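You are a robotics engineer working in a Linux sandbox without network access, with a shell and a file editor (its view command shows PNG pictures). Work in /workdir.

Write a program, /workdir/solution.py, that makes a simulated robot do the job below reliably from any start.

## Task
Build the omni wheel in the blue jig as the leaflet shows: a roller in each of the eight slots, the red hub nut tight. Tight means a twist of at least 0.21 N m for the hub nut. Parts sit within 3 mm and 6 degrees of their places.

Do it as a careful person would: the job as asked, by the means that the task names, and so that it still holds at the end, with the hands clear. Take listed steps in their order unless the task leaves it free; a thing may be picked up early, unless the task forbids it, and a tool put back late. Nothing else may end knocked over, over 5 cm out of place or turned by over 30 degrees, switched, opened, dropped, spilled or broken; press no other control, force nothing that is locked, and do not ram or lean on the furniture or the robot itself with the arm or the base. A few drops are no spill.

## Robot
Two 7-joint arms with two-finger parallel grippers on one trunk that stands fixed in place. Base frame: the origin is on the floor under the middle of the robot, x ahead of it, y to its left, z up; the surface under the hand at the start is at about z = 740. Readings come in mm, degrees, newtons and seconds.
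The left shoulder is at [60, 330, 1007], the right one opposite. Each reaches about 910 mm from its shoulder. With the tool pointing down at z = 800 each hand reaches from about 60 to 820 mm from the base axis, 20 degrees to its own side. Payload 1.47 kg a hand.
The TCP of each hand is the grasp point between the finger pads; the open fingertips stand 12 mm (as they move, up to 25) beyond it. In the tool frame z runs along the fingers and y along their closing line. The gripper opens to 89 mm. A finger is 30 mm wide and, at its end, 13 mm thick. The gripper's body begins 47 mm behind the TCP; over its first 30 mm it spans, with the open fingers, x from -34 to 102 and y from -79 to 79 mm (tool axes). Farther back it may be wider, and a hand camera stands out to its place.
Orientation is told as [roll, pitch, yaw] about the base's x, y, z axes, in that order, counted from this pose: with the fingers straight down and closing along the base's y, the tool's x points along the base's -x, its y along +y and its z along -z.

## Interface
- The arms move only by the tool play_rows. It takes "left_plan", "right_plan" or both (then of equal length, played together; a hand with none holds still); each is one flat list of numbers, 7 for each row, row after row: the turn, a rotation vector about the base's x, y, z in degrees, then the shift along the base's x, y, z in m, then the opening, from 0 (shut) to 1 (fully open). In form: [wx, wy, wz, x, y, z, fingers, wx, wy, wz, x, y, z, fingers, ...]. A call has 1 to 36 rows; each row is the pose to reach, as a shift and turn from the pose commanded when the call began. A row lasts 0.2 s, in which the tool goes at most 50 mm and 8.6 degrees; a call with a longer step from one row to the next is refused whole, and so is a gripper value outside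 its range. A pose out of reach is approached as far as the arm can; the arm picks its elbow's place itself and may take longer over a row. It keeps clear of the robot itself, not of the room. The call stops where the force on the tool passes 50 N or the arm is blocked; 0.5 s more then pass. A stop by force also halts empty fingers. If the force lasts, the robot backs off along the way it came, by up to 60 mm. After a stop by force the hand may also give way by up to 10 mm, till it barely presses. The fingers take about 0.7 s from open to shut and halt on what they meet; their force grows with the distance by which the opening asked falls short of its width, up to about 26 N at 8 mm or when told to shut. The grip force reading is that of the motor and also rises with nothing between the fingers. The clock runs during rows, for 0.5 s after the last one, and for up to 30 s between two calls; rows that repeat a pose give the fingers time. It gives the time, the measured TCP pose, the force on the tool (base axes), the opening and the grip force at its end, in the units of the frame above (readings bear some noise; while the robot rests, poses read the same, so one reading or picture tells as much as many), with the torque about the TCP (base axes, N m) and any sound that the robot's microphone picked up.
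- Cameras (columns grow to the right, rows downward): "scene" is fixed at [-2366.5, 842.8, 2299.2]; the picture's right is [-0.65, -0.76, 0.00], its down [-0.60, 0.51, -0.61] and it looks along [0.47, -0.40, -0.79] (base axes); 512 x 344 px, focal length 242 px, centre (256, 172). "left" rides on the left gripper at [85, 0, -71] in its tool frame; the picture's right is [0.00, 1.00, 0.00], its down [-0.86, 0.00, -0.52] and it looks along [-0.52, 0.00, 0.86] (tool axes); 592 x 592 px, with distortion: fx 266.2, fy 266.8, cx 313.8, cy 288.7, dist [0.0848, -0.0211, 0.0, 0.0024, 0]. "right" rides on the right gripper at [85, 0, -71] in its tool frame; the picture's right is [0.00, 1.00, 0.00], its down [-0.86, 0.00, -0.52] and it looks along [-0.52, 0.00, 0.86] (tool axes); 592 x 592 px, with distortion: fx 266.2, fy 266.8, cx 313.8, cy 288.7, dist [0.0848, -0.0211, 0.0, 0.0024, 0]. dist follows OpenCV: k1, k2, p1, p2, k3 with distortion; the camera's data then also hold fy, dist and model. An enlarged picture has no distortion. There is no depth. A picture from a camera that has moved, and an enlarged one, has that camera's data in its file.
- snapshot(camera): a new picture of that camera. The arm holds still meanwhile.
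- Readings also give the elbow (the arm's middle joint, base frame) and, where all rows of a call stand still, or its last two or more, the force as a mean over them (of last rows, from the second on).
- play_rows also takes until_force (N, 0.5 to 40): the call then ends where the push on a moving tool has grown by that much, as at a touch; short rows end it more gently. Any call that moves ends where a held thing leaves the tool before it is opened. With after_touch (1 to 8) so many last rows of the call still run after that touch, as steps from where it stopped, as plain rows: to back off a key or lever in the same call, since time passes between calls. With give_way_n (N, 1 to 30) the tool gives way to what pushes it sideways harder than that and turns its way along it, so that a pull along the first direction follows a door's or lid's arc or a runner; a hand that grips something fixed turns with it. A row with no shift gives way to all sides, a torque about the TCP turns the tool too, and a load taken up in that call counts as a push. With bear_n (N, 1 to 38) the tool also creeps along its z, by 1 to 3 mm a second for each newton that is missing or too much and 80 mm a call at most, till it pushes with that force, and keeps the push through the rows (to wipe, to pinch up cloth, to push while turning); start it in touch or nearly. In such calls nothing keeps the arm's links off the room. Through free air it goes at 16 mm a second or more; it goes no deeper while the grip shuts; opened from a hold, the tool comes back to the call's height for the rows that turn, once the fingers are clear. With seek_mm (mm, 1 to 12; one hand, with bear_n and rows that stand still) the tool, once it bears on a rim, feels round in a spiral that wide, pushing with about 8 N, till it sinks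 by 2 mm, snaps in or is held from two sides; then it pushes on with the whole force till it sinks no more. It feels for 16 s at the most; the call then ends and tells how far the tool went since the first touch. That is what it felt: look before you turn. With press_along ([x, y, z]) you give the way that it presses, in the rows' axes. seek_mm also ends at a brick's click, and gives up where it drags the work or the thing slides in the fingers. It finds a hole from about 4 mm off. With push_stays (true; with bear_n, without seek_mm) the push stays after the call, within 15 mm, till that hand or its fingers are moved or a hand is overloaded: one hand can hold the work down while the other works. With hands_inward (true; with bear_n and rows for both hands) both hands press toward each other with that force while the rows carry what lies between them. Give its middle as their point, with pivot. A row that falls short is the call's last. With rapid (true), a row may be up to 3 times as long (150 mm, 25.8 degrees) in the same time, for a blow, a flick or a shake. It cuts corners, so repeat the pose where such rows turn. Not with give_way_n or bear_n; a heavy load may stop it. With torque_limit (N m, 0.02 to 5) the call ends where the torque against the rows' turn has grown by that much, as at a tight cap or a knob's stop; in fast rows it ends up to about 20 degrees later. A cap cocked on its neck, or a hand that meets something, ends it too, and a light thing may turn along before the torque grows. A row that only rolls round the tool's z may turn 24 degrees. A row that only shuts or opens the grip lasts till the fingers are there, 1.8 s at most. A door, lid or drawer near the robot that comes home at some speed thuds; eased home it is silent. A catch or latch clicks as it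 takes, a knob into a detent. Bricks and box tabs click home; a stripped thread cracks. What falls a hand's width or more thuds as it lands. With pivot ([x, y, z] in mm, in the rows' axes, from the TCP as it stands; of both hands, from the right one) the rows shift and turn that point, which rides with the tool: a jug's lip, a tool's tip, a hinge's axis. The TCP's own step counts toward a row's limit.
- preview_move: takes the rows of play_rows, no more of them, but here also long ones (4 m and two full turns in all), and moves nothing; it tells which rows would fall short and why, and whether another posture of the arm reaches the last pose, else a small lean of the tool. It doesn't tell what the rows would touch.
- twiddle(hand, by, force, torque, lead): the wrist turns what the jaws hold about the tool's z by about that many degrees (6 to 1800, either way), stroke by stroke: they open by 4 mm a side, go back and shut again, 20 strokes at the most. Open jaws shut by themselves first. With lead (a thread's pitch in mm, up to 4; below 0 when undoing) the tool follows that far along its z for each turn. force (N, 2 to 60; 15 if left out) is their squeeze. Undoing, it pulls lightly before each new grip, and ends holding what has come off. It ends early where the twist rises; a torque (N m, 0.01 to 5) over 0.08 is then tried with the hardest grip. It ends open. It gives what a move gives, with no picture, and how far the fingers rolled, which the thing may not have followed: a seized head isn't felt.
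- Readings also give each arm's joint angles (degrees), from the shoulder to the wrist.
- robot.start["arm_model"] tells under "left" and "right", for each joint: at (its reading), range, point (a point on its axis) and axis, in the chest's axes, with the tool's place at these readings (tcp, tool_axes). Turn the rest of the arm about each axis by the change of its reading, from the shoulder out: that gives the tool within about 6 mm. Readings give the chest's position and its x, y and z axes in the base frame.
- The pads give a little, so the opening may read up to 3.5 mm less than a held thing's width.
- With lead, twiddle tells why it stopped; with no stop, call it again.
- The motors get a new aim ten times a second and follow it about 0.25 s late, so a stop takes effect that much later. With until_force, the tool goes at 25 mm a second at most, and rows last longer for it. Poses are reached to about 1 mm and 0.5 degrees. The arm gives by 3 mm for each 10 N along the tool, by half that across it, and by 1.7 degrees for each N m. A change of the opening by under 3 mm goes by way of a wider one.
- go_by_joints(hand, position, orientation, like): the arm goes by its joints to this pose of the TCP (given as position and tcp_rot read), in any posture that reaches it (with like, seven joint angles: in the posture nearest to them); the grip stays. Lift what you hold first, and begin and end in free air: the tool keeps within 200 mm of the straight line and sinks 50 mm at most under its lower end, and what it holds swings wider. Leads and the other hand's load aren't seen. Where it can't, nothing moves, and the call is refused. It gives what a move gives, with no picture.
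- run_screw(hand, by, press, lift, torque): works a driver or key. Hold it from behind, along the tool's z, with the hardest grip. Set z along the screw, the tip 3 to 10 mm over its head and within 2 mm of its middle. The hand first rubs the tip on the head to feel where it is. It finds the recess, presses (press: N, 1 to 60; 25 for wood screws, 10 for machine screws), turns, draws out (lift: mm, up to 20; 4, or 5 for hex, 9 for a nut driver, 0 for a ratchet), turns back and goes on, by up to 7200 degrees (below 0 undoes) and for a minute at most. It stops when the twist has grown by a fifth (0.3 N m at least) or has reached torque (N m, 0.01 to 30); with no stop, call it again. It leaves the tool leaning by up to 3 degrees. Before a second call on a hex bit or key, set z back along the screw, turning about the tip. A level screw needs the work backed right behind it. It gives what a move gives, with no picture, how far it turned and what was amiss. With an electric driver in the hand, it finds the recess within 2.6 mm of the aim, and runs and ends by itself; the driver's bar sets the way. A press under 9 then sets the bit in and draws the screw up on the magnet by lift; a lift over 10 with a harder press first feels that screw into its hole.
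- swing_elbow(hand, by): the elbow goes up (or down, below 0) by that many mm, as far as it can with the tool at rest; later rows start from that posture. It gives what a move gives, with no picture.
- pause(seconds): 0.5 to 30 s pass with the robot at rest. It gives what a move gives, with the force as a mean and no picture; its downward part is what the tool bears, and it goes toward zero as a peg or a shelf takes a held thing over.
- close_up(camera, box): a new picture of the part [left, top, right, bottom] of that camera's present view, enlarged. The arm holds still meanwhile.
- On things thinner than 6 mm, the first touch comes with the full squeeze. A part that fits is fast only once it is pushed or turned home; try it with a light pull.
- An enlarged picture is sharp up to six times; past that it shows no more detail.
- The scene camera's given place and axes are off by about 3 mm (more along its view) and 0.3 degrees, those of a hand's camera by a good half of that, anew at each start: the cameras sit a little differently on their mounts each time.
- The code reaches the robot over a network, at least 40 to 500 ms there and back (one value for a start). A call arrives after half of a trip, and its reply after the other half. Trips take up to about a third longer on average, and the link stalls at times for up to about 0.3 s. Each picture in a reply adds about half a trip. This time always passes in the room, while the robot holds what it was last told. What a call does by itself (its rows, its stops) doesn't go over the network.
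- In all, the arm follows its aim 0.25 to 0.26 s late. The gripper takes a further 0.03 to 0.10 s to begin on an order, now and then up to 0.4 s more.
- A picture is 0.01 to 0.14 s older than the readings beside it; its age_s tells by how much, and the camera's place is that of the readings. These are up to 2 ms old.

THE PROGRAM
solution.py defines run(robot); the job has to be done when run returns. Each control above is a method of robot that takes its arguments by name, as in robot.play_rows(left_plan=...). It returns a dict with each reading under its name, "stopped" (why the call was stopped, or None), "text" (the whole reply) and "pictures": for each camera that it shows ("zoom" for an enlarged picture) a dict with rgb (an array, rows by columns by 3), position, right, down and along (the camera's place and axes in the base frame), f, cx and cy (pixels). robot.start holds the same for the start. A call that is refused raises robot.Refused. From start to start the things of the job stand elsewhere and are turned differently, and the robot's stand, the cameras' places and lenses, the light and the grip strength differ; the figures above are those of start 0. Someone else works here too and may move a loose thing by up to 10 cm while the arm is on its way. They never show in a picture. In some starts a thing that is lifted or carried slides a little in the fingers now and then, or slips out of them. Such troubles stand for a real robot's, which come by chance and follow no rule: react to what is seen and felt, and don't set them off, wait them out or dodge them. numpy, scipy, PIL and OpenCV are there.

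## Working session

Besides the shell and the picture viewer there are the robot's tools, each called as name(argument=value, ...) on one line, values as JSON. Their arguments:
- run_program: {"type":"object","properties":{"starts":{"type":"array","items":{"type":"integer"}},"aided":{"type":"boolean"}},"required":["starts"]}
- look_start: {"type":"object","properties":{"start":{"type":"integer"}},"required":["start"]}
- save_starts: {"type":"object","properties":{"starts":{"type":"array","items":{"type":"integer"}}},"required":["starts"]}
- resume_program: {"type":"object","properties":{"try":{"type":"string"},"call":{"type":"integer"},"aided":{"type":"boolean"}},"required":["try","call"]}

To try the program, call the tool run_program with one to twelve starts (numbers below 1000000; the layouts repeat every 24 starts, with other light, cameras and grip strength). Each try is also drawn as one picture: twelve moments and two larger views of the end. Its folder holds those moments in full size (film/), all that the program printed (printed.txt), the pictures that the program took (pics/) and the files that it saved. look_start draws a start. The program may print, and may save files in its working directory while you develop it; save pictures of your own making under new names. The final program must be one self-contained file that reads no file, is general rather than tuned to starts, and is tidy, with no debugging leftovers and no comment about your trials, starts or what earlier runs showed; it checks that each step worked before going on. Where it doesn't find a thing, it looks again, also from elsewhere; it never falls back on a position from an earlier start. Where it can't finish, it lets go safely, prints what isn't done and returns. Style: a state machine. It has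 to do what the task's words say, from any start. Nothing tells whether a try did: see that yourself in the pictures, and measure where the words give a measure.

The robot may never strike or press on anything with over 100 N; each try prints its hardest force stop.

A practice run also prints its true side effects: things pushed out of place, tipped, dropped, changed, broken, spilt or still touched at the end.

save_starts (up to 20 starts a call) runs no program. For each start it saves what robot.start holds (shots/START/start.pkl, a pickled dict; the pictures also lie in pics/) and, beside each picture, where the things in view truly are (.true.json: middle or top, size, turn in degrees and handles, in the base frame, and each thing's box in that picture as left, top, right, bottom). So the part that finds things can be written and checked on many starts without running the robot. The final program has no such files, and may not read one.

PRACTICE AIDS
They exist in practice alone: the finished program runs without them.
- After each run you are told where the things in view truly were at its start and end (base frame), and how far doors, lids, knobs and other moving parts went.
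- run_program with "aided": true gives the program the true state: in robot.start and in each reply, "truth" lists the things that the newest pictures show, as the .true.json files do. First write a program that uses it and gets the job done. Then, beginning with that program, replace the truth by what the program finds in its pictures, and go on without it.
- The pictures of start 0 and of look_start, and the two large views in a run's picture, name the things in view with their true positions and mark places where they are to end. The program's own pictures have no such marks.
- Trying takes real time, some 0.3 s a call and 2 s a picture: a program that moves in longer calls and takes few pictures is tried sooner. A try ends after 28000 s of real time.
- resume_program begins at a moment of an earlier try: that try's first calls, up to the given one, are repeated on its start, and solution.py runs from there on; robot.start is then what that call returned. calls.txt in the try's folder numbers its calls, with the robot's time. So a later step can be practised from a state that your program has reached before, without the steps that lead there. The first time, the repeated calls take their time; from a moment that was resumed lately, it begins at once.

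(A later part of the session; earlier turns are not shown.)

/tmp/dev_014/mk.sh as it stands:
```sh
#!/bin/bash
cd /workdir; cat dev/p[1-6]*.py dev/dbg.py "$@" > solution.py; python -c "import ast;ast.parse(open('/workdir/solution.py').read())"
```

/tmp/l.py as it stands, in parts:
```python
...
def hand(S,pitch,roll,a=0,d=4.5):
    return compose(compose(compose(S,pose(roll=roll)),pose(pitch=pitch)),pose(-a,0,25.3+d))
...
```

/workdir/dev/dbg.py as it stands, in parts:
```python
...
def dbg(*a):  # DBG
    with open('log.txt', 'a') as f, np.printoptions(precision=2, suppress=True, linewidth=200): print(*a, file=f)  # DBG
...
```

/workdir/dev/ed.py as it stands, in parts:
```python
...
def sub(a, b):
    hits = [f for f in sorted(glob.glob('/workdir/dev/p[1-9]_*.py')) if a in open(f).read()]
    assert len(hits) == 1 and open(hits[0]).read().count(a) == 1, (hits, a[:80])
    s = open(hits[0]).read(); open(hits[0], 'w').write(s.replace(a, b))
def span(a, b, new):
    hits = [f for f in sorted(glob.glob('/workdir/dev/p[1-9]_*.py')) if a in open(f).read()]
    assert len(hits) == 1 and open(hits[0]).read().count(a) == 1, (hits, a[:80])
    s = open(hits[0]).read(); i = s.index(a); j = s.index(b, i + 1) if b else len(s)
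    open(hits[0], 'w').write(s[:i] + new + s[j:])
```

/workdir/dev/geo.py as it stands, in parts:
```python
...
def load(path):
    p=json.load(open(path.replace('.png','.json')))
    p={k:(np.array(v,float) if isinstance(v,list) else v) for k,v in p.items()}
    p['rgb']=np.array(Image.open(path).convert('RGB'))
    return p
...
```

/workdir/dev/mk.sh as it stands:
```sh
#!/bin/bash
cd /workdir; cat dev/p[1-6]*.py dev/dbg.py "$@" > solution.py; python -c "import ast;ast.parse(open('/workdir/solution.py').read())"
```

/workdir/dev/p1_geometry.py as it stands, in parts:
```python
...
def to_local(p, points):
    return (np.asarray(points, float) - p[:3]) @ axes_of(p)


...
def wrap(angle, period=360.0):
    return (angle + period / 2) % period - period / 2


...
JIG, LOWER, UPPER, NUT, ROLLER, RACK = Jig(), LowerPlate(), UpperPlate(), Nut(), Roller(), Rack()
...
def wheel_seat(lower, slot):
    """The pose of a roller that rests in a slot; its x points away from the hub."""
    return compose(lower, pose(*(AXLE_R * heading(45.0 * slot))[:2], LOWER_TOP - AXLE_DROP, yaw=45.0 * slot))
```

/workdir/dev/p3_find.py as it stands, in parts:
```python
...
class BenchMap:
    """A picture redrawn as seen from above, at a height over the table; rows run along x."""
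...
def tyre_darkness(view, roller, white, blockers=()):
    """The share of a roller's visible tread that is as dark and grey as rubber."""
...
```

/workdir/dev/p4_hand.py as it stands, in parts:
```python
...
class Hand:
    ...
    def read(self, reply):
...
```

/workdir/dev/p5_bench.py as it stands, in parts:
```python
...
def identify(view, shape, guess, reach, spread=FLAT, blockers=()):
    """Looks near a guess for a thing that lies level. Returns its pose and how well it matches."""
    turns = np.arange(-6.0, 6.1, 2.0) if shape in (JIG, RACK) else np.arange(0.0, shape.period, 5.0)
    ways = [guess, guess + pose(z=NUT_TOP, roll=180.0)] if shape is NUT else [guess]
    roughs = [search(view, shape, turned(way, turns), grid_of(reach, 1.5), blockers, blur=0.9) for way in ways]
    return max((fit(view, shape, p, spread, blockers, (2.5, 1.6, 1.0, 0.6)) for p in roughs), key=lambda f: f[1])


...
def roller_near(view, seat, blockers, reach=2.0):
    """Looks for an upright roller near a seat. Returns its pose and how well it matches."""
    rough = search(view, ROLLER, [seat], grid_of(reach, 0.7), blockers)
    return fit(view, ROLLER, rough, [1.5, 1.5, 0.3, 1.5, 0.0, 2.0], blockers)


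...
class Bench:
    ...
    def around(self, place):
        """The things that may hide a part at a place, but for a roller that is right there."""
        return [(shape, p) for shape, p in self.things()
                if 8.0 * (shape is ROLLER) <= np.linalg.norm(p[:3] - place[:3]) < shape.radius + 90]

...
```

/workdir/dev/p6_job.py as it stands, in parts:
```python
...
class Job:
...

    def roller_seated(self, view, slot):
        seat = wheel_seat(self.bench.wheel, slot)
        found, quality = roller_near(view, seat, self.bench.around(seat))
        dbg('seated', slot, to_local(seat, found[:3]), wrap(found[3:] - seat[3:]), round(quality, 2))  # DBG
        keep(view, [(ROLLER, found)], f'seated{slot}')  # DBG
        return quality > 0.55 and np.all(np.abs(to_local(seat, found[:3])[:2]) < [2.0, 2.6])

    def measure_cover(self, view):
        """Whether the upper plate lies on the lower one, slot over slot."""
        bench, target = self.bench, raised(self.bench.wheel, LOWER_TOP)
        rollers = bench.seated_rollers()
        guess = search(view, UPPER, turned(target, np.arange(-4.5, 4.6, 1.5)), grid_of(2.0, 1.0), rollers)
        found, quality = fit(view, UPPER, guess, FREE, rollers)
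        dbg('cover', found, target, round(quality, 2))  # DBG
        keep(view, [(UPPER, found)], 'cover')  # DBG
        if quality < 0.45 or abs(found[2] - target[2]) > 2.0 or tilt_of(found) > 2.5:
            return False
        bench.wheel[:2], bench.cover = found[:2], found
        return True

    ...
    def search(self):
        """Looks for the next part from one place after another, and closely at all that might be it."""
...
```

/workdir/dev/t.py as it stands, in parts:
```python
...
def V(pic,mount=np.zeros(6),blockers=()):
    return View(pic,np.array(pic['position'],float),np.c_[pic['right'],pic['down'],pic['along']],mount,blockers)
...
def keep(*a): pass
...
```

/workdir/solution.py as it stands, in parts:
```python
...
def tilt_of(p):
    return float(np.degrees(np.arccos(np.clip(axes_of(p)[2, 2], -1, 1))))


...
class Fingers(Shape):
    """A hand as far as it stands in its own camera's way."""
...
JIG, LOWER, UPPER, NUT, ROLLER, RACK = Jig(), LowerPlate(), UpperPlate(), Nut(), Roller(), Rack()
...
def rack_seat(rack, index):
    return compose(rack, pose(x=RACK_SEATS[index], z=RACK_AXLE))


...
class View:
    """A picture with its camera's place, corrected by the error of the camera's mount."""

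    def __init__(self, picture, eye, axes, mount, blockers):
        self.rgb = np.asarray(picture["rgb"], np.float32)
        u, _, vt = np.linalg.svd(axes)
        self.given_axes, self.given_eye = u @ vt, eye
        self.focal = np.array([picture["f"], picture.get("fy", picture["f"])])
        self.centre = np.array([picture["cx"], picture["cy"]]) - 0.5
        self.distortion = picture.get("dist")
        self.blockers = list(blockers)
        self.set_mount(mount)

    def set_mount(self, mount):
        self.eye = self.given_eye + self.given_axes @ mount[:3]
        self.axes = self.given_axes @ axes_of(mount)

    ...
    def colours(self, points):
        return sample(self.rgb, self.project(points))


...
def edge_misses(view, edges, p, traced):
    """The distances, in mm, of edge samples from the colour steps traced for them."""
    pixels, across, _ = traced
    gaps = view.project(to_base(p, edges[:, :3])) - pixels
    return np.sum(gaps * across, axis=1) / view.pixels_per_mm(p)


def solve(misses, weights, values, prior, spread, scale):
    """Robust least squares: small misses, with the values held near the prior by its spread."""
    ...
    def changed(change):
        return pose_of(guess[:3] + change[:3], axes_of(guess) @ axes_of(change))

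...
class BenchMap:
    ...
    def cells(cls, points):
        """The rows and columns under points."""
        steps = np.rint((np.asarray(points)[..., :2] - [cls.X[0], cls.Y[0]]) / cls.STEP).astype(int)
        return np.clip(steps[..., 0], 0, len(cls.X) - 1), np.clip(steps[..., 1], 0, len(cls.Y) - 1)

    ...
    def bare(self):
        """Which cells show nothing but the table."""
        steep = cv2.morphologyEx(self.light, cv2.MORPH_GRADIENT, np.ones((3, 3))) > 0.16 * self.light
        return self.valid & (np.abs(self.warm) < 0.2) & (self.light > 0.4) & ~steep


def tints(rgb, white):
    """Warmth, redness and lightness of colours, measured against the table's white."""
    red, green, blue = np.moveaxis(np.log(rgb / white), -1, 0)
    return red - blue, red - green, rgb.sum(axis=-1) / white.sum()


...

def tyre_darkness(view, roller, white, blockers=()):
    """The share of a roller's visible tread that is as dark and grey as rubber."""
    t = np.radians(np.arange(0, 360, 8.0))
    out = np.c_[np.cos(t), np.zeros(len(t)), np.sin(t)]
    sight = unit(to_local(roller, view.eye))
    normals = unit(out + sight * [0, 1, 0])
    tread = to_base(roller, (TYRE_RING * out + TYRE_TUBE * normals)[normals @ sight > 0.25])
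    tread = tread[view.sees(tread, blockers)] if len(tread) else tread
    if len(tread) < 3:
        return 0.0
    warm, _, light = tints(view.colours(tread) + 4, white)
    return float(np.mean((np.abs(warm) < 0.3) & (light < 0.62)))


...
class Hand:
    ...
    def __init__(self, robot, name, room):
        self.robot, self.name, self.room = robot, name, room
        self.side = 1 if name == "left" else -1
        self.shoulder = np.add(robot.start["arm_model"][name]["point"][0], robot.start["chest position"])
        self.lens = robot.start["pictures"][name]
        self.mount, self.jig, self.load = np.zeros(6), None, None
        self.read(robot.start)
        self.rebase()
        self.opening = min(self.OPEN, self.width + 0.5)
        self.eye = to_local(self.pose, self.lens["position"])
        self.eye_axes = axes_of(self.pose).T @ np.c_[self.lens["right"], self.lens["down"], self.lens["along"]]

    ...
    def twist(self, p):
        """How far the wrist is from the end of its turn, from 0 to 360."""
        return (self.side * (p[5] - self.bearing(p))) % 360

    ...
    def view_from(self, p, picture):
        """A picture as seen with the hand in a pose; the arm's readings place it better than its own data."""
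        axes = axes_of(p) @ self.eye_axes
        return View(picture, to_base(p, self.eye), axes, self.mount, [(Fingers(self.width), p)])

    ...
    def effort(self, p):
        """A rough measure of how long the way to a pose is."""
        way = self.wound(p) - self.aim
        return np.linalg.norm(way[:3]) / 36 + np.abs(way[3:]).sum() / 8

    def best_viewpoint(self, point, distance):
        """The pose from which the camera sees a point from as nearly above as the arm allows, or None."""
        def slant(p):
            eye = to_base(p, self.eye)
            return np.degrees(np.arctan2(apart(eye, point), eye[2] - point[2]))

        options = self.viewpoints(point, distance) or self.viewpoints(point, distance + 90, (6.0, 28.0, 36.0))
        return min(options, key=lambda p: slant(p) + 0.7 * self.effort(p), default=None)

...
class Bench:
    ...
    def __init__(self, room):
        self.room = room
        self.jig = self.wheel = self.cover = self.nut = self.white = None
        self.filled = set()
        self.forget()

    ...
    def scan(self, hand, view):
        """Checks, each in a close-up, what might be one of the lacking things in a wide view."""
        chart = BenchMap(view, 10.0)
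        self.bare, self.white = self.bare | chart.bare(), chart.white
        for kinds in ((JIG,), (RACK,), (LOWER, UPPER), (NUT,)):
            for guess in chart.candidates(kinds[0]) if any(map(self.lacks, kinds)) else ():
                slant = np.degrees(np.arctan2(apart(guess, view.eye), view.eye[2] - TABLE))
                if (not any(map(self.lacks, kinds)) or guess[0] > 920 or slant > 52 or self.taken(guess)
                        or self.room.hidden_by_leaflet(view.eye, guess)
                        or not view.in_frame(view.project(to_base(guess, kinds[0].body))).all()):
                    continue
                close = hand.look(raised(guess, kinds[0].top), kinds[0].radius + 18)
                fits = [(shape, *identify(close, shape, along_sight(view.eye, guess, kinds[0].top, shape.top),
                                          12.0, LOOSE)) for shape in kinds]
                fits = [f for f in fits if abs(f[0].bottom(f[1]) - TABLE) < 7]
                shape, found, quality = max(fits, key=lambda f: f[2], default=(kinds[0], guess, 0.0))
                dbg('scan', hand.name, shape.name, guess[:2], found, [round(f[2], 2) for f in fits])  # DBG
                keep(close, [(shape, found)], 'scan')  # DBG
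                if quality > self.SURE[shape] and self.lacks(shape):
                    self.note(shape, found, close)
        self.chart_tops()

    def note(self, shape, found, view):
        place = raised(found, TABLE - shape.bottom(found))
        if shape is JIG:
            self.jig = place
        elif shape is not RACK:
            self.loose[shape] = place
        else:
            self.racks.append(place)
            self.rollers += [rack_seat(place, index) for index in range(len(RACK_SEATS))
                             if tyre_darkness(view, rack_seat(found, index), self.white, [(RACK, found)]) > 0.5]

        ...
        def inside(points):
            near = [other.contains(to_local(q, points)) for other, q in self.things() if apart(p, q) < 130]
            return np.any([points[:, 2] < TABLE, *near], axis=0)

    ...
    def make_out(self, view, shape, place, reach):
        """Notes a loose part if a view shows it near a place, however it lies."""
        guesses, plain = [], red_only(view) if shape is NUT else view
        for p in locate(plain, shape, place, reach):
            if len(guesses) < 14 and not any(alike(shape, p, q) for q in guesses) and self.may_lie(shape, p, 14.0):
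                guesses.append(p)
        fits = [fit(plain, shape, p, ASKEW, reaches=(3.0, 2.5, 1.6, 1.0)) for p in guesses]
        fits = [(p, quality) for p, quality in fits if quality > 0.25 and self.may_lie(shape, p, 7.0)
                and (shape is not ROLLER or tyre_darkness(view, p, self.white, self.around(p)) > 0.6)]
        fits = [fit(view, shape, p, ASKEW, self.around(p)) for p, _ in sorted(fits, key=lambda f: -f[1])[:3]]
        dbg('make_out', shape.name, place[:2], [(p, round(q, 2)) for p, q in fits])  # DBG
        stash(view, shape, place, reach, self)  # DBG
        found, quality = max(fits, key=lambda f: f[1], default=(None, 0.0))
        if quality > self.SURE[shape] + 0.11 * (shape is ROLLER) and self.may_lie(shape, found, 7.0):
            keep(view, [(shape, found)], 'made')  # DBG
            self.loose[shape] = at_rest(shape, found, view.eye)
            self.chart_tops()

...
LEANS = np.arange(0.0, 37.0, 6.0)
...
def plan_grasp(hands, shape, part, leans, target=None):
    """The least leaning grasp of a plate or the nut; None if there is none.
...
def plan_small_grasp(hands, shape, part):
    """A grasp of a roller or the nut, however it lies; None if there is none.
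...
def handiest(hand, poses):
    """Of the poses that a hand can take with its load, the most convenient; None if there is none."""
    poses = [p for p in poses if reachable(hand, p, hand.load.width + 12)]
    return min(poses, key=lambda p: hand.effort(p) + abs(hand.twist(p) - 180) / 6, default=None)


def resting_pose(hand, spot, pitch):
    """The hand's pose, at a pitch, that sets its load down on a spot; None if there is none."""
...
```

View /tmp/m.png

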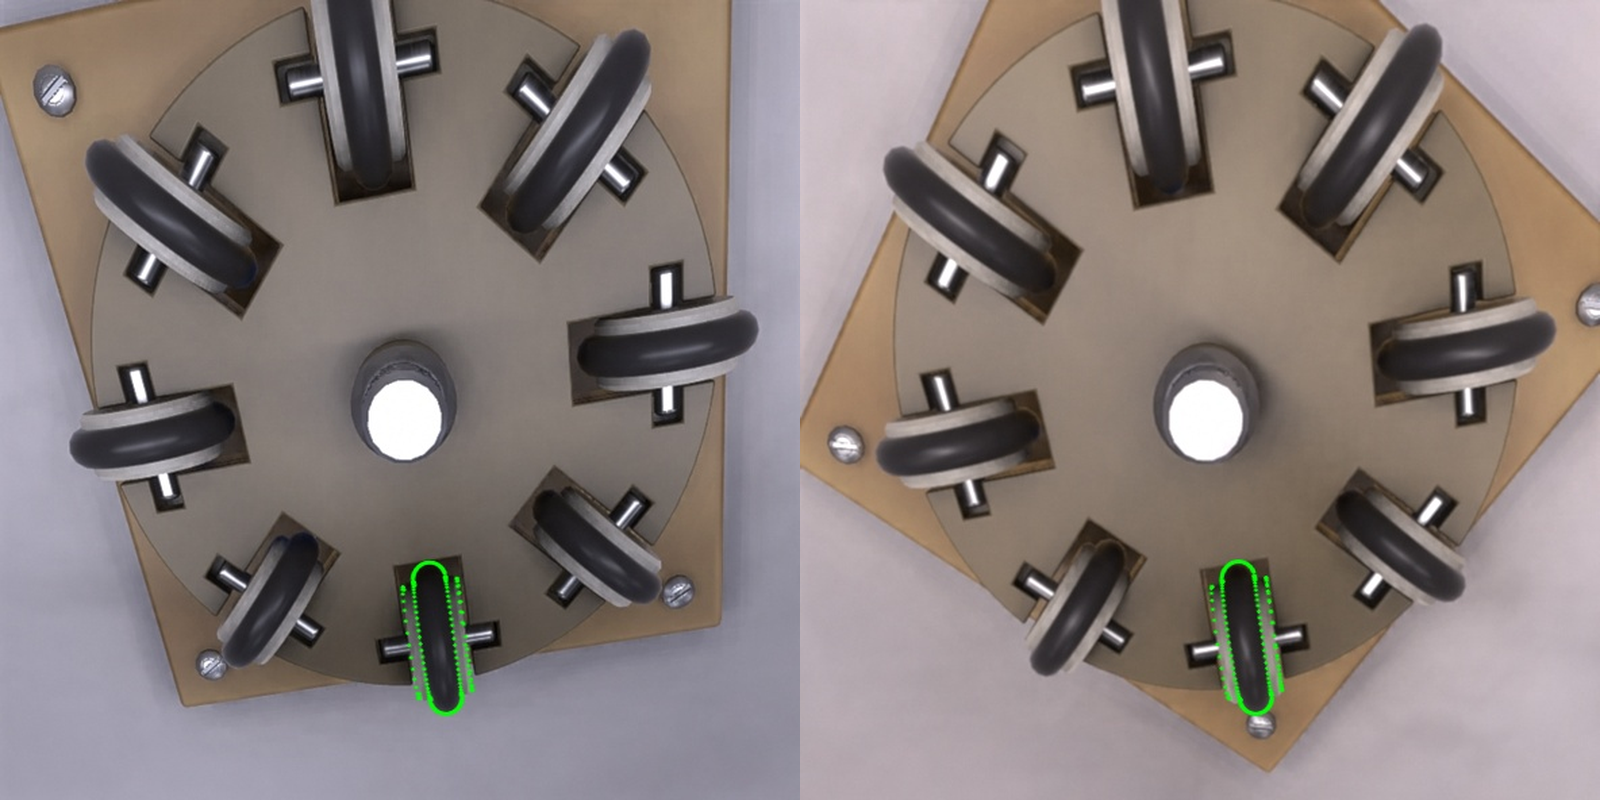

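```bash
cd /workdir; cat dev/t.py; ls runs/022_start14/pics | sed -n 1,12p; ls runs/022_start14/pics | wc -l; sed -n 1,8p runs/022_start14/calls.txt | cut -c1-200; grep -n "^188\b" runs/022_start14/calls.txt | cut -c1-200
```

```text
import sys,pickle,json,os; sys.path.insert(0,'/workdir/dev')
import geo
from geo import load,save
for f in sorted(os.listdir('/workdir/dev')):
    if f.startswith('p') and f[1].isdigit() and f.endswith('.py'): exec(compile(open('/workdir/dev/'+f).read(),f,'exec'))
np.set_printoptions(linewidth=200,suppress=True,precision=2)
def draw(view,items,blockers=(),zoom=1):
    im=cv2.resize(view.rgb.astype(np.uint8),None,fx=zoom,fy=zoom,interpolation=cv2.INTER_CUBIC)
    for sh,p in items:
        e=visible_edges(view,sh,p,blockers)
        for u in view.project(to_base(p,e[:,:3])): cv2.circle(im,tuple(np.round(((u+.5)*zoom-.5)*16).astype(int)),14,(0,255,0),-1,cv2.LINE_AA,4)
    return im
def V(pic,mount=np.zeros(6),blockers=()):
    return View(pic,np.array(pic['position'],float),np.c_[pic['right'],pic['down'],pic['along']],mount,blockers)
SH={s.name:s for s in (JIG,LOWER,UPPER,NUT,ROLLER,RACK)}
def unstash(f):
    d,name,place,reach,things,truth=pickle.load(open(f,'rb'))[:6]
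    v=View.__new__(View); v.__dict__.update(d); v.rgb=v.rgb.astype(np.float32)
    v.blockers=[(Fingers(s) if not isinstance(s,str) else SH[s],p) for s,p in d['blockers']]
    b=Bench(Room()); b.things=lambda:[(SH[s],p) for s,p in things]
    return v,SH[name],place,reach,b,truth[0] if truth else []
def dbg(*a): pass
def keep(*a): pass
def stash(*a): pass
000_left.json
000_left.png
000_right.json
000_right.png
000_scene.json
000_scene.png
003_left.json
003_left.png
004_right.json
004_right.png
005_zoom.json
005_zoom.png
144
1 2.0 s go_by_joints
2 4.0 s go_by_joints
3 4.1 s snapshot
4 4.3 s snapshot
5 7.3 s close_up
6 9.6 s close_up
7 10.4 s close_up
8 11.8 s close_up
188:188 353.8 s close_up
```

```bash
cd /workdir; cat dev/geo.py | head -30; cat > /tmp/seat.py <<'EOF'
exec(open('/workdir/dev/t.py').read())
import glob,re
from multiprocessing import Pool
jobs=[]
for run in sorted(glob.glob('runs/01[6-8]_*')+glob.glob('runs/02[12]_*')):
    L=open(run+'/log.txt').read().split('\n')
    calls=sorted({int(os.path.basename(f)[1:5]) for f in glob.glob(run+'/k*_seated*.jpg')})
    groups=[];wheel=None
    for l in L:
        if l.startswith('wheel'): wheel=np.array([float(x) for x in re.search(r'\[(.*?)\]',l).group(1).split()]); groups.append([wheel,[]])
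        if l.startswith('seated'): groups[-1][1].append((int(l.split()[1]),float(l.split()[-1])))
    groups=[g for g in groups if g[1]]
    if len(groups)!=len(calls): print('skip',run,len(groups),len(calls)); continue
    for c,g in zip(calls,groups):
        if len(g[1])==8 or c%3==0: jobs.append((run,c,g))
def work(j):
    run,c,(wheel,seats)=j
    try: pic=load(f'{run}/pics/{c:03d}_zoom')
    except Exception as e: return []
    v=V(pic); out=[]
    rollers=[(ROLLER,wheel_seat(wheel,s)) for s,q in seats if q>0.55]
    w,q=identify(v,LOWER,wheel,4.0,np.array([3,3,3,1,1,3.]),rollers)
    w[5]=wheel[5]+wrap(w[5]-wheel[5],45)
    first=V(load(f'{run}/pics/003_left')) if os.path.exists(f'{run}/pics/003_left.png') else V(load(f'{run}/pics/000_left'))
    white=BenchMap(first,10.).white
    for s,q0 in seats:
        seat=wheel_seat(w,s)
        f,q=roller_near(v,seat,[(LOWER,w)])
        out.append((run,c,s,q0,q,tyre_darkness(v,f,white,[(LOWER,w)])))
    return out
with Pool(8) as P: R=sum(P.map(work,jobs),[])
pickle.dump(R,open('/tmp/seat.pkl','wb'))
a=np.array([r[3:] for r in R]); print(len(a))
for lo,hi in ((0,.3),(.3,.45),(.45,.56),(.56,.7),(.7,1.1)):
    m=(a[:,0]>=lo)&(a[:,0]<hi); print(lo,hi,m.sum(),np.percentile(a[m,2],[0,5,25,50,75,95,100]))
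for r in R:
    if .3<r[3]<.56 and r[5]>.4: print(r)
EOF
nproc; time python /tmp/seat.py
```

```text
import json, numpy as np, cv2
from PIL import Image
def load(path):
    p=json.load(open(path.replace('.png','.json')))
    p={k:(np.array(v,float) if isinstance(v,list) else v) for k,v in p.items()}
    p['rgb']=np.array(Image.open(path).convert('RGB'))
    return p
def project(pic,P):
    d=np.asarray(P,float)-pic['position']
    z=d@pic['along']; x=d@pic['right']/z; y=d@pic['down']/z
    if pic.get('dist') is not None:
        k1,k2,p1,p2,k3=pic['dist']; r2=x*x+y*y; g=1+r2*(k1+r2*(k2+r2*k3))
        x,y=x*g+2*p1*x*y+p2*(r2+2*x*x), y*g+p1*(r2+2*y*y)+2*p2*x*y
    return np.stack([pic['cx']+pic['f']*x, pic['cy']+pic.get('fy',pic['f'])*y],-1)
def ray(pic,uv):
    u,v=uv
    x=(u-pic['cx'])/pic['f']; y=(v-pic['cy'])/pic.get('fy',pic['f'])
    if pic.get('dist') is not None:
        x,y=cv2.undistortPoints(np.array([[[x,y]]],float),np.eye(3),pic['dist'])[0,0]
    d=pic['along']+x*pic['right']+y*pic['down']
    return d/np.linalg.norm(d)
def onz(pic,uv,z):
    d=ray(pic,uv); return pic['position']+d*(z-pic['position'][2])/d[2]
def plane(pic,c,ex,ey,half,res,grid=5):
    n=int(2*half*res); t=(np.arange(n)+.5)/res-half
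    P=np.array(c,float)+t[None,:,None]*np.array(ex,float)+t[:,None,None]*np.array(ey,float)
    uv=project(pic,P).astype(np.float32)
    im=cv2.remap(pic['rgb'],uv[...,0],uv[...,1],cv2.INTER_CUBIC)
    if grid:
        o=im.copy()
2
0Traceback (most recent call last):
  File "/tmp/seat.py", line 35, in <module>
    m=(a[:,0]>=lo)&(a[:,0]<hi); print(lo,hi,m.sum(),np.percentile(a[m,2],[0,5,25,50,75,95,100]))
       ~^^^^^
IndexError: too many indices for array: array is 1-dimensional, but 2 were indexed

real	0m1.789s
user	0m1.559s
sys	0m0.349s
```

```bash
cd /workdir; ls runs/022_start14/pics | grep png | tr '\n' ' '; cat runs/022_start14/pics/005_zoom.json | head -c 600; grep -c close_up runs/022_start14/calls.txt
```

```text
000_left.png 000_right.png 000_scene.png 003_left.png 004_right.png 005_zoom.png 007_zoom.png 008_zoom.png 009_zoom.png 010_zoom.png 012_zoom.png 013_zoom.png 025_zoom.png 027_zoom.png 030_zoom.png 032_zoom.png 043_zoom.png 046_zoom.png 048_zoom.png 051_zoom.png 057_zoom.png 065_zoom.png 071_zoom.png 077_zoom.png 084_zoom.png 090_zoom.png 096_zoom.png 103_zoom.png 109_zoom.png 115_zoom.png 122_zoom.png 127_zoom.png 133_zoom.png 140_zoom.png 146_zoom.png 151_zoom.png 158_zoom.png 164_zoom.png 169_zoom.png 176_zoom.png 182_zoom.png 187_zoom.png 194_zoom.png 199_zoom.png 205_zoom.png 212_zoom.png 217_zoom.png 222_zoom.png 229_left.png 237_right.png 238_zoom.png 244_zoom.png 249_zoom.png 261_right.png 262_zoom.png 270_zoom.png 276_zoom.png 282_zoom.png 289_zoom.png 297_zoom.png 303_zoom.png 310_zoom.png 317_zoom.png 323_zoom.png 332_left.png 333_zoom.png 341_zoom.png 347_zoom.png 358_zoom.png 368_zoom.png 378_zoom.png 388_zoom.png {"position": [445.5, 153.4, 1134.1], "right": [-0.1712, 0.9852, -0.0015], "down": [0.742, 0.13, 0.6577], "along": [0.6482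, 0.1115, -0.7533], "f": 1660.3, "cx": 1492.5, "cy": 697.0, "age_s": 0.042}63
```

```bash
cd /workdir; cat >> dev/t.py <<'EOF'
def pic_of(run,call):
    import glob
    calls=[int(l.split()[0]) for l in open(run+'/calls.txt') if l.split()[-1] in('close_up','snapshot')]
    files=sorted(f for f in glob.glob(run+'/pics/*.png') if not os.path.basename(f).startswith('000'))
    files.sort(key=lambda f:int(os.path.basename(f).split('_')[0]))
    assert len(calls)==len(files),(len(calls),len(files))
    return load(files[calls.index(call)])
EOF
python - <<'EOF'
s=open('/tmp/seat.py').read()
s=s.replace("load(f'{run}/pics/{c:03d}_zoom')","pic_of(run,c)").replace("except Exception as e: return []","except Exception as e: print(run,e); return []")
s=s.replace("V(load(f'{run}/pics/003_left')) if os.path.exists(f'{run}/pics/003_left.png') else V(load(f'{run}/pics/000_left'))","V(load(sorted(glob.glob(run+'/pics/*_right.png'))[1]))").replace('Pool(8)','Pool(2)')
open('/tmp/seat.py','w').write(s)
EOF
time python /tmp/seat.py 2>&1 | sort | uniq -c | tail -40
```

```text
      1 ('runs/022_start14', 188, 2, 0.5, 0.5639774203300476, 0.8421052631578947)
      1 ('runs/022_start20', 205, 5, 0.48, 0.48079991340637207, 0.7894736842105263)
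      1 0 0.3 229 [0.   0.   0.   0.05 0.11 0.17 0.39]
      1 0.3 0.45 37 [0.   0.   0.   0.   0.   0.11 0.2 ]
      1 0.45 0.56 18 [0.   0.   0.   0.   0.   0.8  0.84]
      1 0.56 0.7 9 [0.84 0.84 0.84 0.89 0.89 0.95 0.95]
      1 0.7 1.1 94 [0.79 0.84 0.89 0.95 1.   1.   1.  ]
      1 387
      6 runs/016_start19 (71, 0)
      2 runs/016_start2 (66, 0)
      5 runs/016_start4 (65, 0)
      4 runs/016_start5 (57, 0)
      5 runs/016_start6 (68, 0)
      4 runs/017_start16 (83, 0)
      2 runs/017_start2 (56, 0)
      5 runs/017_start21 (85, 0)
      5 runs/017_start23 (67, 0)
      4 runs/017_start3 (68, 0)
      3 runs/017_start6 (58, 0)
     11 runs/018_start0 (262, 0)
     11 runs/018_start12 (239, 0)
      8 runs/018_start13 (154, 0)
      7 runs/018_start7 (184, 0)
real	0m51.324s
user	1m32.371s
sys	0m2.757s
```

```bash
cd /workdir; for r in runs/0{0,1}*_start* runs/022*; do case $r in runs/015*|runs/018*|runs/019*) continue;; esac; if [ -f $r/printed.txt ]; then n=$(grep -vc "is built" $r/printed.txt); [ $n -gt 0 ] && echo "$r: $(grep -v 'is built' $r/printed.txt | grep -E '^[A-Z_]+:|Not done|The ' | cut -c1-90 | head -5 | tr '\n' '|')"; fi; done | tail -30; df -h /workdir | tail -1
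```

```text
runs/006_start0: 
runs/006_start1: 
runs/006_start10: 
runs/006_start11: 
runs/006_start2: 
runs/006_start3: 
runs/006_start4: 
runs/006_start5: 
runs/006_start6: 
runs/006_start7: 
runs/006_start8: 
runs/006_start9: 
runs/009_start0: SURVEY: not found: upper plate|Not done: the lower plate, 8 rollers, the upper plate, the hub nut, tightening, the last c|
runs/010_start0: Not done: tightening, the last check|
runs/011_start0: 
runs/012_start0: CALIBRATE: the right camera's views of the jig disagree|Not done: the lower plate, 8 rollers, the upper plate, the hub nut, tightening, the last c|
runs/013_start0: Not done: 8 rollers, tightening, the last check|
runs/014_start1: TAKE_NUT: the left arm did not get through: it fell short|TAKE_NUT: the left arm did not get through: it fell short|Not done: the hub nut, tightening, the last check|
runs/014_start2: TAKE_LOWER: there is no room to set down the lower plate|Not done: the lower plate, 8 rollers, the upper plate, the hub nut, tightening, the last c|
runs/014_start4: SET_LOWER: the lower plate cannot be made out in the fingers|Not done: the lower plate, 8 rollers, the upper plate, the hub nut, tightening, the last c|
runs/014_start5: SET_ROLLER: the right arm did not get through: stopped in row 10 (right hand): the held th|TAKE_ROLLER: no roller is left in the racks|TAKE_ROLLER: no roller is left in the racks|TAKE_ROLLER: no roller is left in the racks|Not done: 1 rollers, the upper plate, the hub nut, tightening, the last check|
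runs/014_start6: TAKE_NUT: the hub nut is out of reach|TAKE_NUT: the hub nut is out of reach|TAKE_NUT: the hub nut is out of reach|TAKE_NUT: the hub nut is out of reach|Not done: the hub nut, tightening, the last check|
runs/016_start19: SET_ROLLER: the roller is not seen seated in its slot|
runs/016_start2: TAKE_LOWER: the lower plate is not where it was|SET_ROLLER: the right arm did not get through: it fell short|SEARCH: the roller is not found|SEARCH: the roller is not found|Not done: 7 of the rollers, the upper plate, the hub nut, tightening the nut|
runs/016_start4: SET_UPPER: the left arm did not get through: stopped in row 8 (left hand): the held thing |
runs/016_start6: SET_LOWER: the lower plate cannot be made out in the fingers|SET_UPPER: the left arm did not get through: it fell short|TIDY: the left arm did not get through: it fell short|SURVEY: the left arm did not get through: it fell short|Not done: the hub nut, tightening the nut|
runs/017_start16: SET_LOWER: the right arm did not get through: stopped in row 10 (right hand): the held thi|SET_UPPER: the left arm did not get through: stopped in row 11 (left hand): the held thing|
runs/017_start21: SET_LOWER: the lower plate's foot does not enter the jig|SET_UPPER: the right arm did not get through: stopped in row 8 (right hand): the held thin|
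runs/017_start23: TAKE_UPPER: the upper plate is not where it was|
runs/017_start3: TIDY: the hub nut is not where it was|
/dev/vda        252G  2.9G   79G   4% /
```

```bash
cd /workdir; python - <<'EOF'
import sys; sys.path.insert(0,'dev')
from ed import *
span("    def roller_seated(self, view, slot):","    def measure_cover(self, view):",'''    def roller_seated(self, view, slot):
        seat = wheel_seat(self.bench.wheel, slot)
        others = self.bench.around(seat)
        found, quality = roller_near(view, seat, others)
        darkness = tyre_darkness(view, found, self.bench.white, others)
        dbg('seated', slot, to_local(seat, found[:3]), wrap(found[3:] - seat[3:]), round(darkness, 2), round(quality, 2))  # DBG
        keep(view, [(ROLLER, found)], f'seated{slot}')  # DBG
        return quality > 0.4 and darkness > 0.55 and np.all(np.abs(to_local(seat, found[:3])[:2]) < [2.0, 2.6])

''')
EOF
cat dev/ed.py; grep -n "def measure_cover" -B12 dev/p6_job.py | head -30; awk 'length>120 && !/# DBG/ {print FILENAME": "FNR": "length": "$0}' dev/p[1-6]*.py
```

```text
import glob
def sub(a, b):
    hits = [f for f in sorted(glob.glob('/workdir/dev/p[1-9]_*.py')) if a in open(f).read()]
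    assert len(hits) == 1 and open(hits[0]).read().count(a) == 1, (hits, a[:80])
    s = open(hits[0]).read(); open(hits[0], 'w').write(s.replace(a, b))
def span(a, b, new):
    hits = [f for f in sorted(glob.glob('/workdir/dev/p[1-9]_*.py')) if a in open(f).read()]
    assert len(hits) == 1 and open(hits[0]).read().count(a) == 1, (hits, a[:80])
    s = open(hits[0]).read(); i = s.index(a); j = s.index(b, i + 1) if b else len(s)
    open(hits[0], 'w').write(s[:i] + new + s[j:])
154-            raise Trouble("the lower plate is not seen seated in the jig")
155-        bench.wheel = found
156-
157-    def roller_seated(self, view, slot):
158-        seat = wheel_seat(self.bench.wheel, slot)
159-        others = self.bench.around(seat)
160-        found, quality = roller_near(view, seat, others)
161-        darkness = tyre_darkness(view, found, self.bench.white, others)
162-        dbg('seated', slot, to_local(seat, found[:3]), wrap(found[3:] - seat[3:]), round(darkness, 2), round(quality, 2))  # DBG
163-        keep(view, [(ROLLER, found)], f'seated{slot}')  # DBG
164-        return quality > 0.4 and darkness > 0.55 and np.all(np.abs(to_local(seat, found[:3])[:2]) < [2.0, 2.6])
165-
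166:    def measure_cover(self, view):
dev/p2_vision.py: 127: 121:         change = solve(lambda c: edge_misses(view, edges, changed(c), traced), traced[2], change, 0.0, spread, reach / 3)
dev/p2_vision.py: 182: 123:     np.add.at(template, tuple(np.clip(np.rint(spots).astype(int) + half, 0, 2 * half).T), np.c_[b * b - a * a, -2 * a * b])
dev/p5_bench.py: 160: 122:         return np.mean(inside(body)) < 0.35 and (inside(body - [0, 0, gap]).any() or inside(body - [0, 0, gap / 2]).any())
dev/p5_bench.py: 256: 124:             return min(options, key=lambda g: g.hand.effort(g.pose) + abs(g.hand.twist(g.pose) - 180) / 8 + tilt_of(g.pose))
dev/p5_bench.py: 329: 126:     tries = sorted(itertools.product(np.arange(-most_roll, most_roll + 1, 2.0), np.linspace(0, lean, 1 + int(abs(lean) / 4))),
dev/p6_job.py: 256: 123:         goals = (resting_pose(hand, spot, pitch) for pitch in (level, 0.85 * level, level / 2, 0.0, level + 12, level - 12)
dev/p6_job.py: 273: 124:         grasp = plan_small_grasp(self.hands, shape, part) if shape.rim_width else plan_grasp(self.hands, shape, part, LEANS)
```

```bash
cd /workdir; python - <<'EOF'
import sys; sys.path.insert(0,'dev')
from ed import *
sub('''    """A picture with its camera's place, corrected by the error of the camera's mount."""

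    def __init__(self, picture, eye, axes, mount, blockers):
        self.rgb = np.asarray(picture["rgb"], np.float32)
''','''    """A picture with its camera's place, corrected by the error of the camera's mount.

    Blockers are the things that stand in the camera's way; white is the colour it gives the table.
    """

    def __init__(self, picture, eye, axes, mount, blockers, white):
        self.rgb, self.white = np.asarray(picture["rgb"], np.float32), white
''')
sub("def tyre_darkness(view, roller, white, blockers=()):","def tyre_darkness(view, roller, blockers):")
sub("tints(view.colours(tread) + 4, white)","tints(view.colours(tread) + 4, view.white)")
sub("        self.mount, self.jig, self.load = np.zeros(6), None, None\n","        self.mount, self.white, self.jig, self.load = np.zeros(6), None, None, None\n")
sub("self.mount, [(Fingers(self.width), p)])","self.mount, [(Fingers(self.width), p)], self.white)")
sub("self.jig = self.wheel = self.cover = self.nut = self.white = None","self.jig = self.wheel = self.cover = self.nut = None")
sub("        self.bare, self.white = self.bare | chart.bare(), chart.white\n","        self.bare |= chart.bare()\n        hand.white = chart.white if hand.white is None else hand.white\n")
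sub("rack_seat(found, index), self.white, [(RACK, found)])","rack_seat(found, index), [(RACK, found)])")
sub("tyre_darkness(view, p, self.white, self.around(p)) > 0.6)","tyre_darkness(view, p, self.around(p)) > 0.66)")
sub("tyre_darkness(view, found, self.bench.white, others)","tyre_darkness(view, found, others)")
# long lines
sub('''        change = solve(lambda c: edge_misses(view, edges, changed(c), traced), traced[2], change, 0.0, spread, reach / 3)
''','''        change = solve(lambda c: edge_misses(view, edges, changed(c), traced), traced[2],
                       change, 0.0, spread, reach / 3)
''')
sub('''    np.add.at(template, tuple(np.clip(np.rint(spots).astype(int) + half, 0, 2 * half).T), np.c_[b * b - a * a, -2 * a * b])
''','''    cells = np.clip(np.rint(spots).astype(int) + half, 0, 2 * half)
    np.add.at(template, tuple(cells.T), np.c_[b * b - a * a, -2 * a * b])
''')
sub('''        return np.mean(inside(body)) < 0.35 and (inside(body - [0, 0, gap]).any() or inside(body - [0, 0, gap / 2]).any())
''','''        return np.mean(inside(body)) < 0.35 and any(inside(body - [0, 0, fall]).any() for fall in (gap, gap / 2))
''')
sub('''            return min(options, key=lambda g: g.hand.effort(g.pose) + abs(g.hand.twist(g.pose) - 180) / 8 + tilt_of(g.pose))
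''','''            return min(options, key=lambda g: g.hand.bother(g.pose) + tilt_of(g.pose))
''')
sub('''    return min(poses, key=lambda p: hand.effort(p) + abs(hand.twist(p) - 180) / 6, default=None)
''','''    return min(poses, key=hand.bother, default=None)
''')
sub('''    def best_viewpoint(self, point, distance):''','''    def bother(self, p):
        """The effort to reach a pose, and the more the nearer the wrist is to the end of its turn."""
        return self.effort(p) + abs(self.twist(p) - 180) / 7

    def best_viewpoint(self, point, distance):''')
sub('''    tries = sorted(itertools.product(np.arange(-most_roll, most_roll + 1, 2.0), np.linspace(0, lean, 1 + int(abs(lean) / 4))),
                   key=lambda t: 5 * abs(t[0]) + abs(t[1]))
''','''    rolls, pitches = np.arange(-most_roll, most_roll + 1, 2.0), np.linspace(0, lean, 1 + int(abs(lean) / 4))
    tries = sorted(itertools.product(rolls, pitches), key=lambda t: 5 * abs(t[0]) + abs(t[1]))
''')
sub('''        goals = (resting_pose(hand, spot, pitch) for pitch in (level, 0.85 * level, level / 2, 0.0, level + 12, level - 12)
                 for spot in spots)
''','''        pitches = (level, 0.85 * level, level / 2, 0.0, level + 12, level - 12)
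        goals = (resting_pose(hand, spot, pitch) for pitch in pitches for spot in spots)
''')
sub('''        grasp = plan_small_grasp(self.hands, shape, part) if shape.rim_width else plan_grasp(self.hands, shape, part, LEANS)
''','''        small = shape in (ROLLER, NUT)
        grasp = plan_small_grasp(self.hands, shape, part) if small else plan_grasp(self.hands, shape, part, LEANS)
''')
EOF
sed -i 's/mount,blockers)$/mount,blockers,None)/' dev/t.py; grep -n "white" dev/p[4-6]*.py; awk 'length>120 && !/# DBG/ {print FILENAME": "FNR": "length": "$0}' dev/p[1-6]*.py; dev/mk.sh; python -m pyflakes solution.py 2>&1 | head; rm -rf runs/018*/pics runs/019*/pics
```

```text
dev/p4_hand.py:84:        self.mount, self.white, self.jig, self.load = np.zeros(6), None, None, None
dev/p4_hand.py:307:        return View(picture, to_base(p, self.eye), axes, self.mount, [(Fingers(self.width), p)], self.white)
dev/p5_bench.py:113:        hand.white = chart.white if hand.white is None else hand.white
python3.13: No module named pyflakes
```

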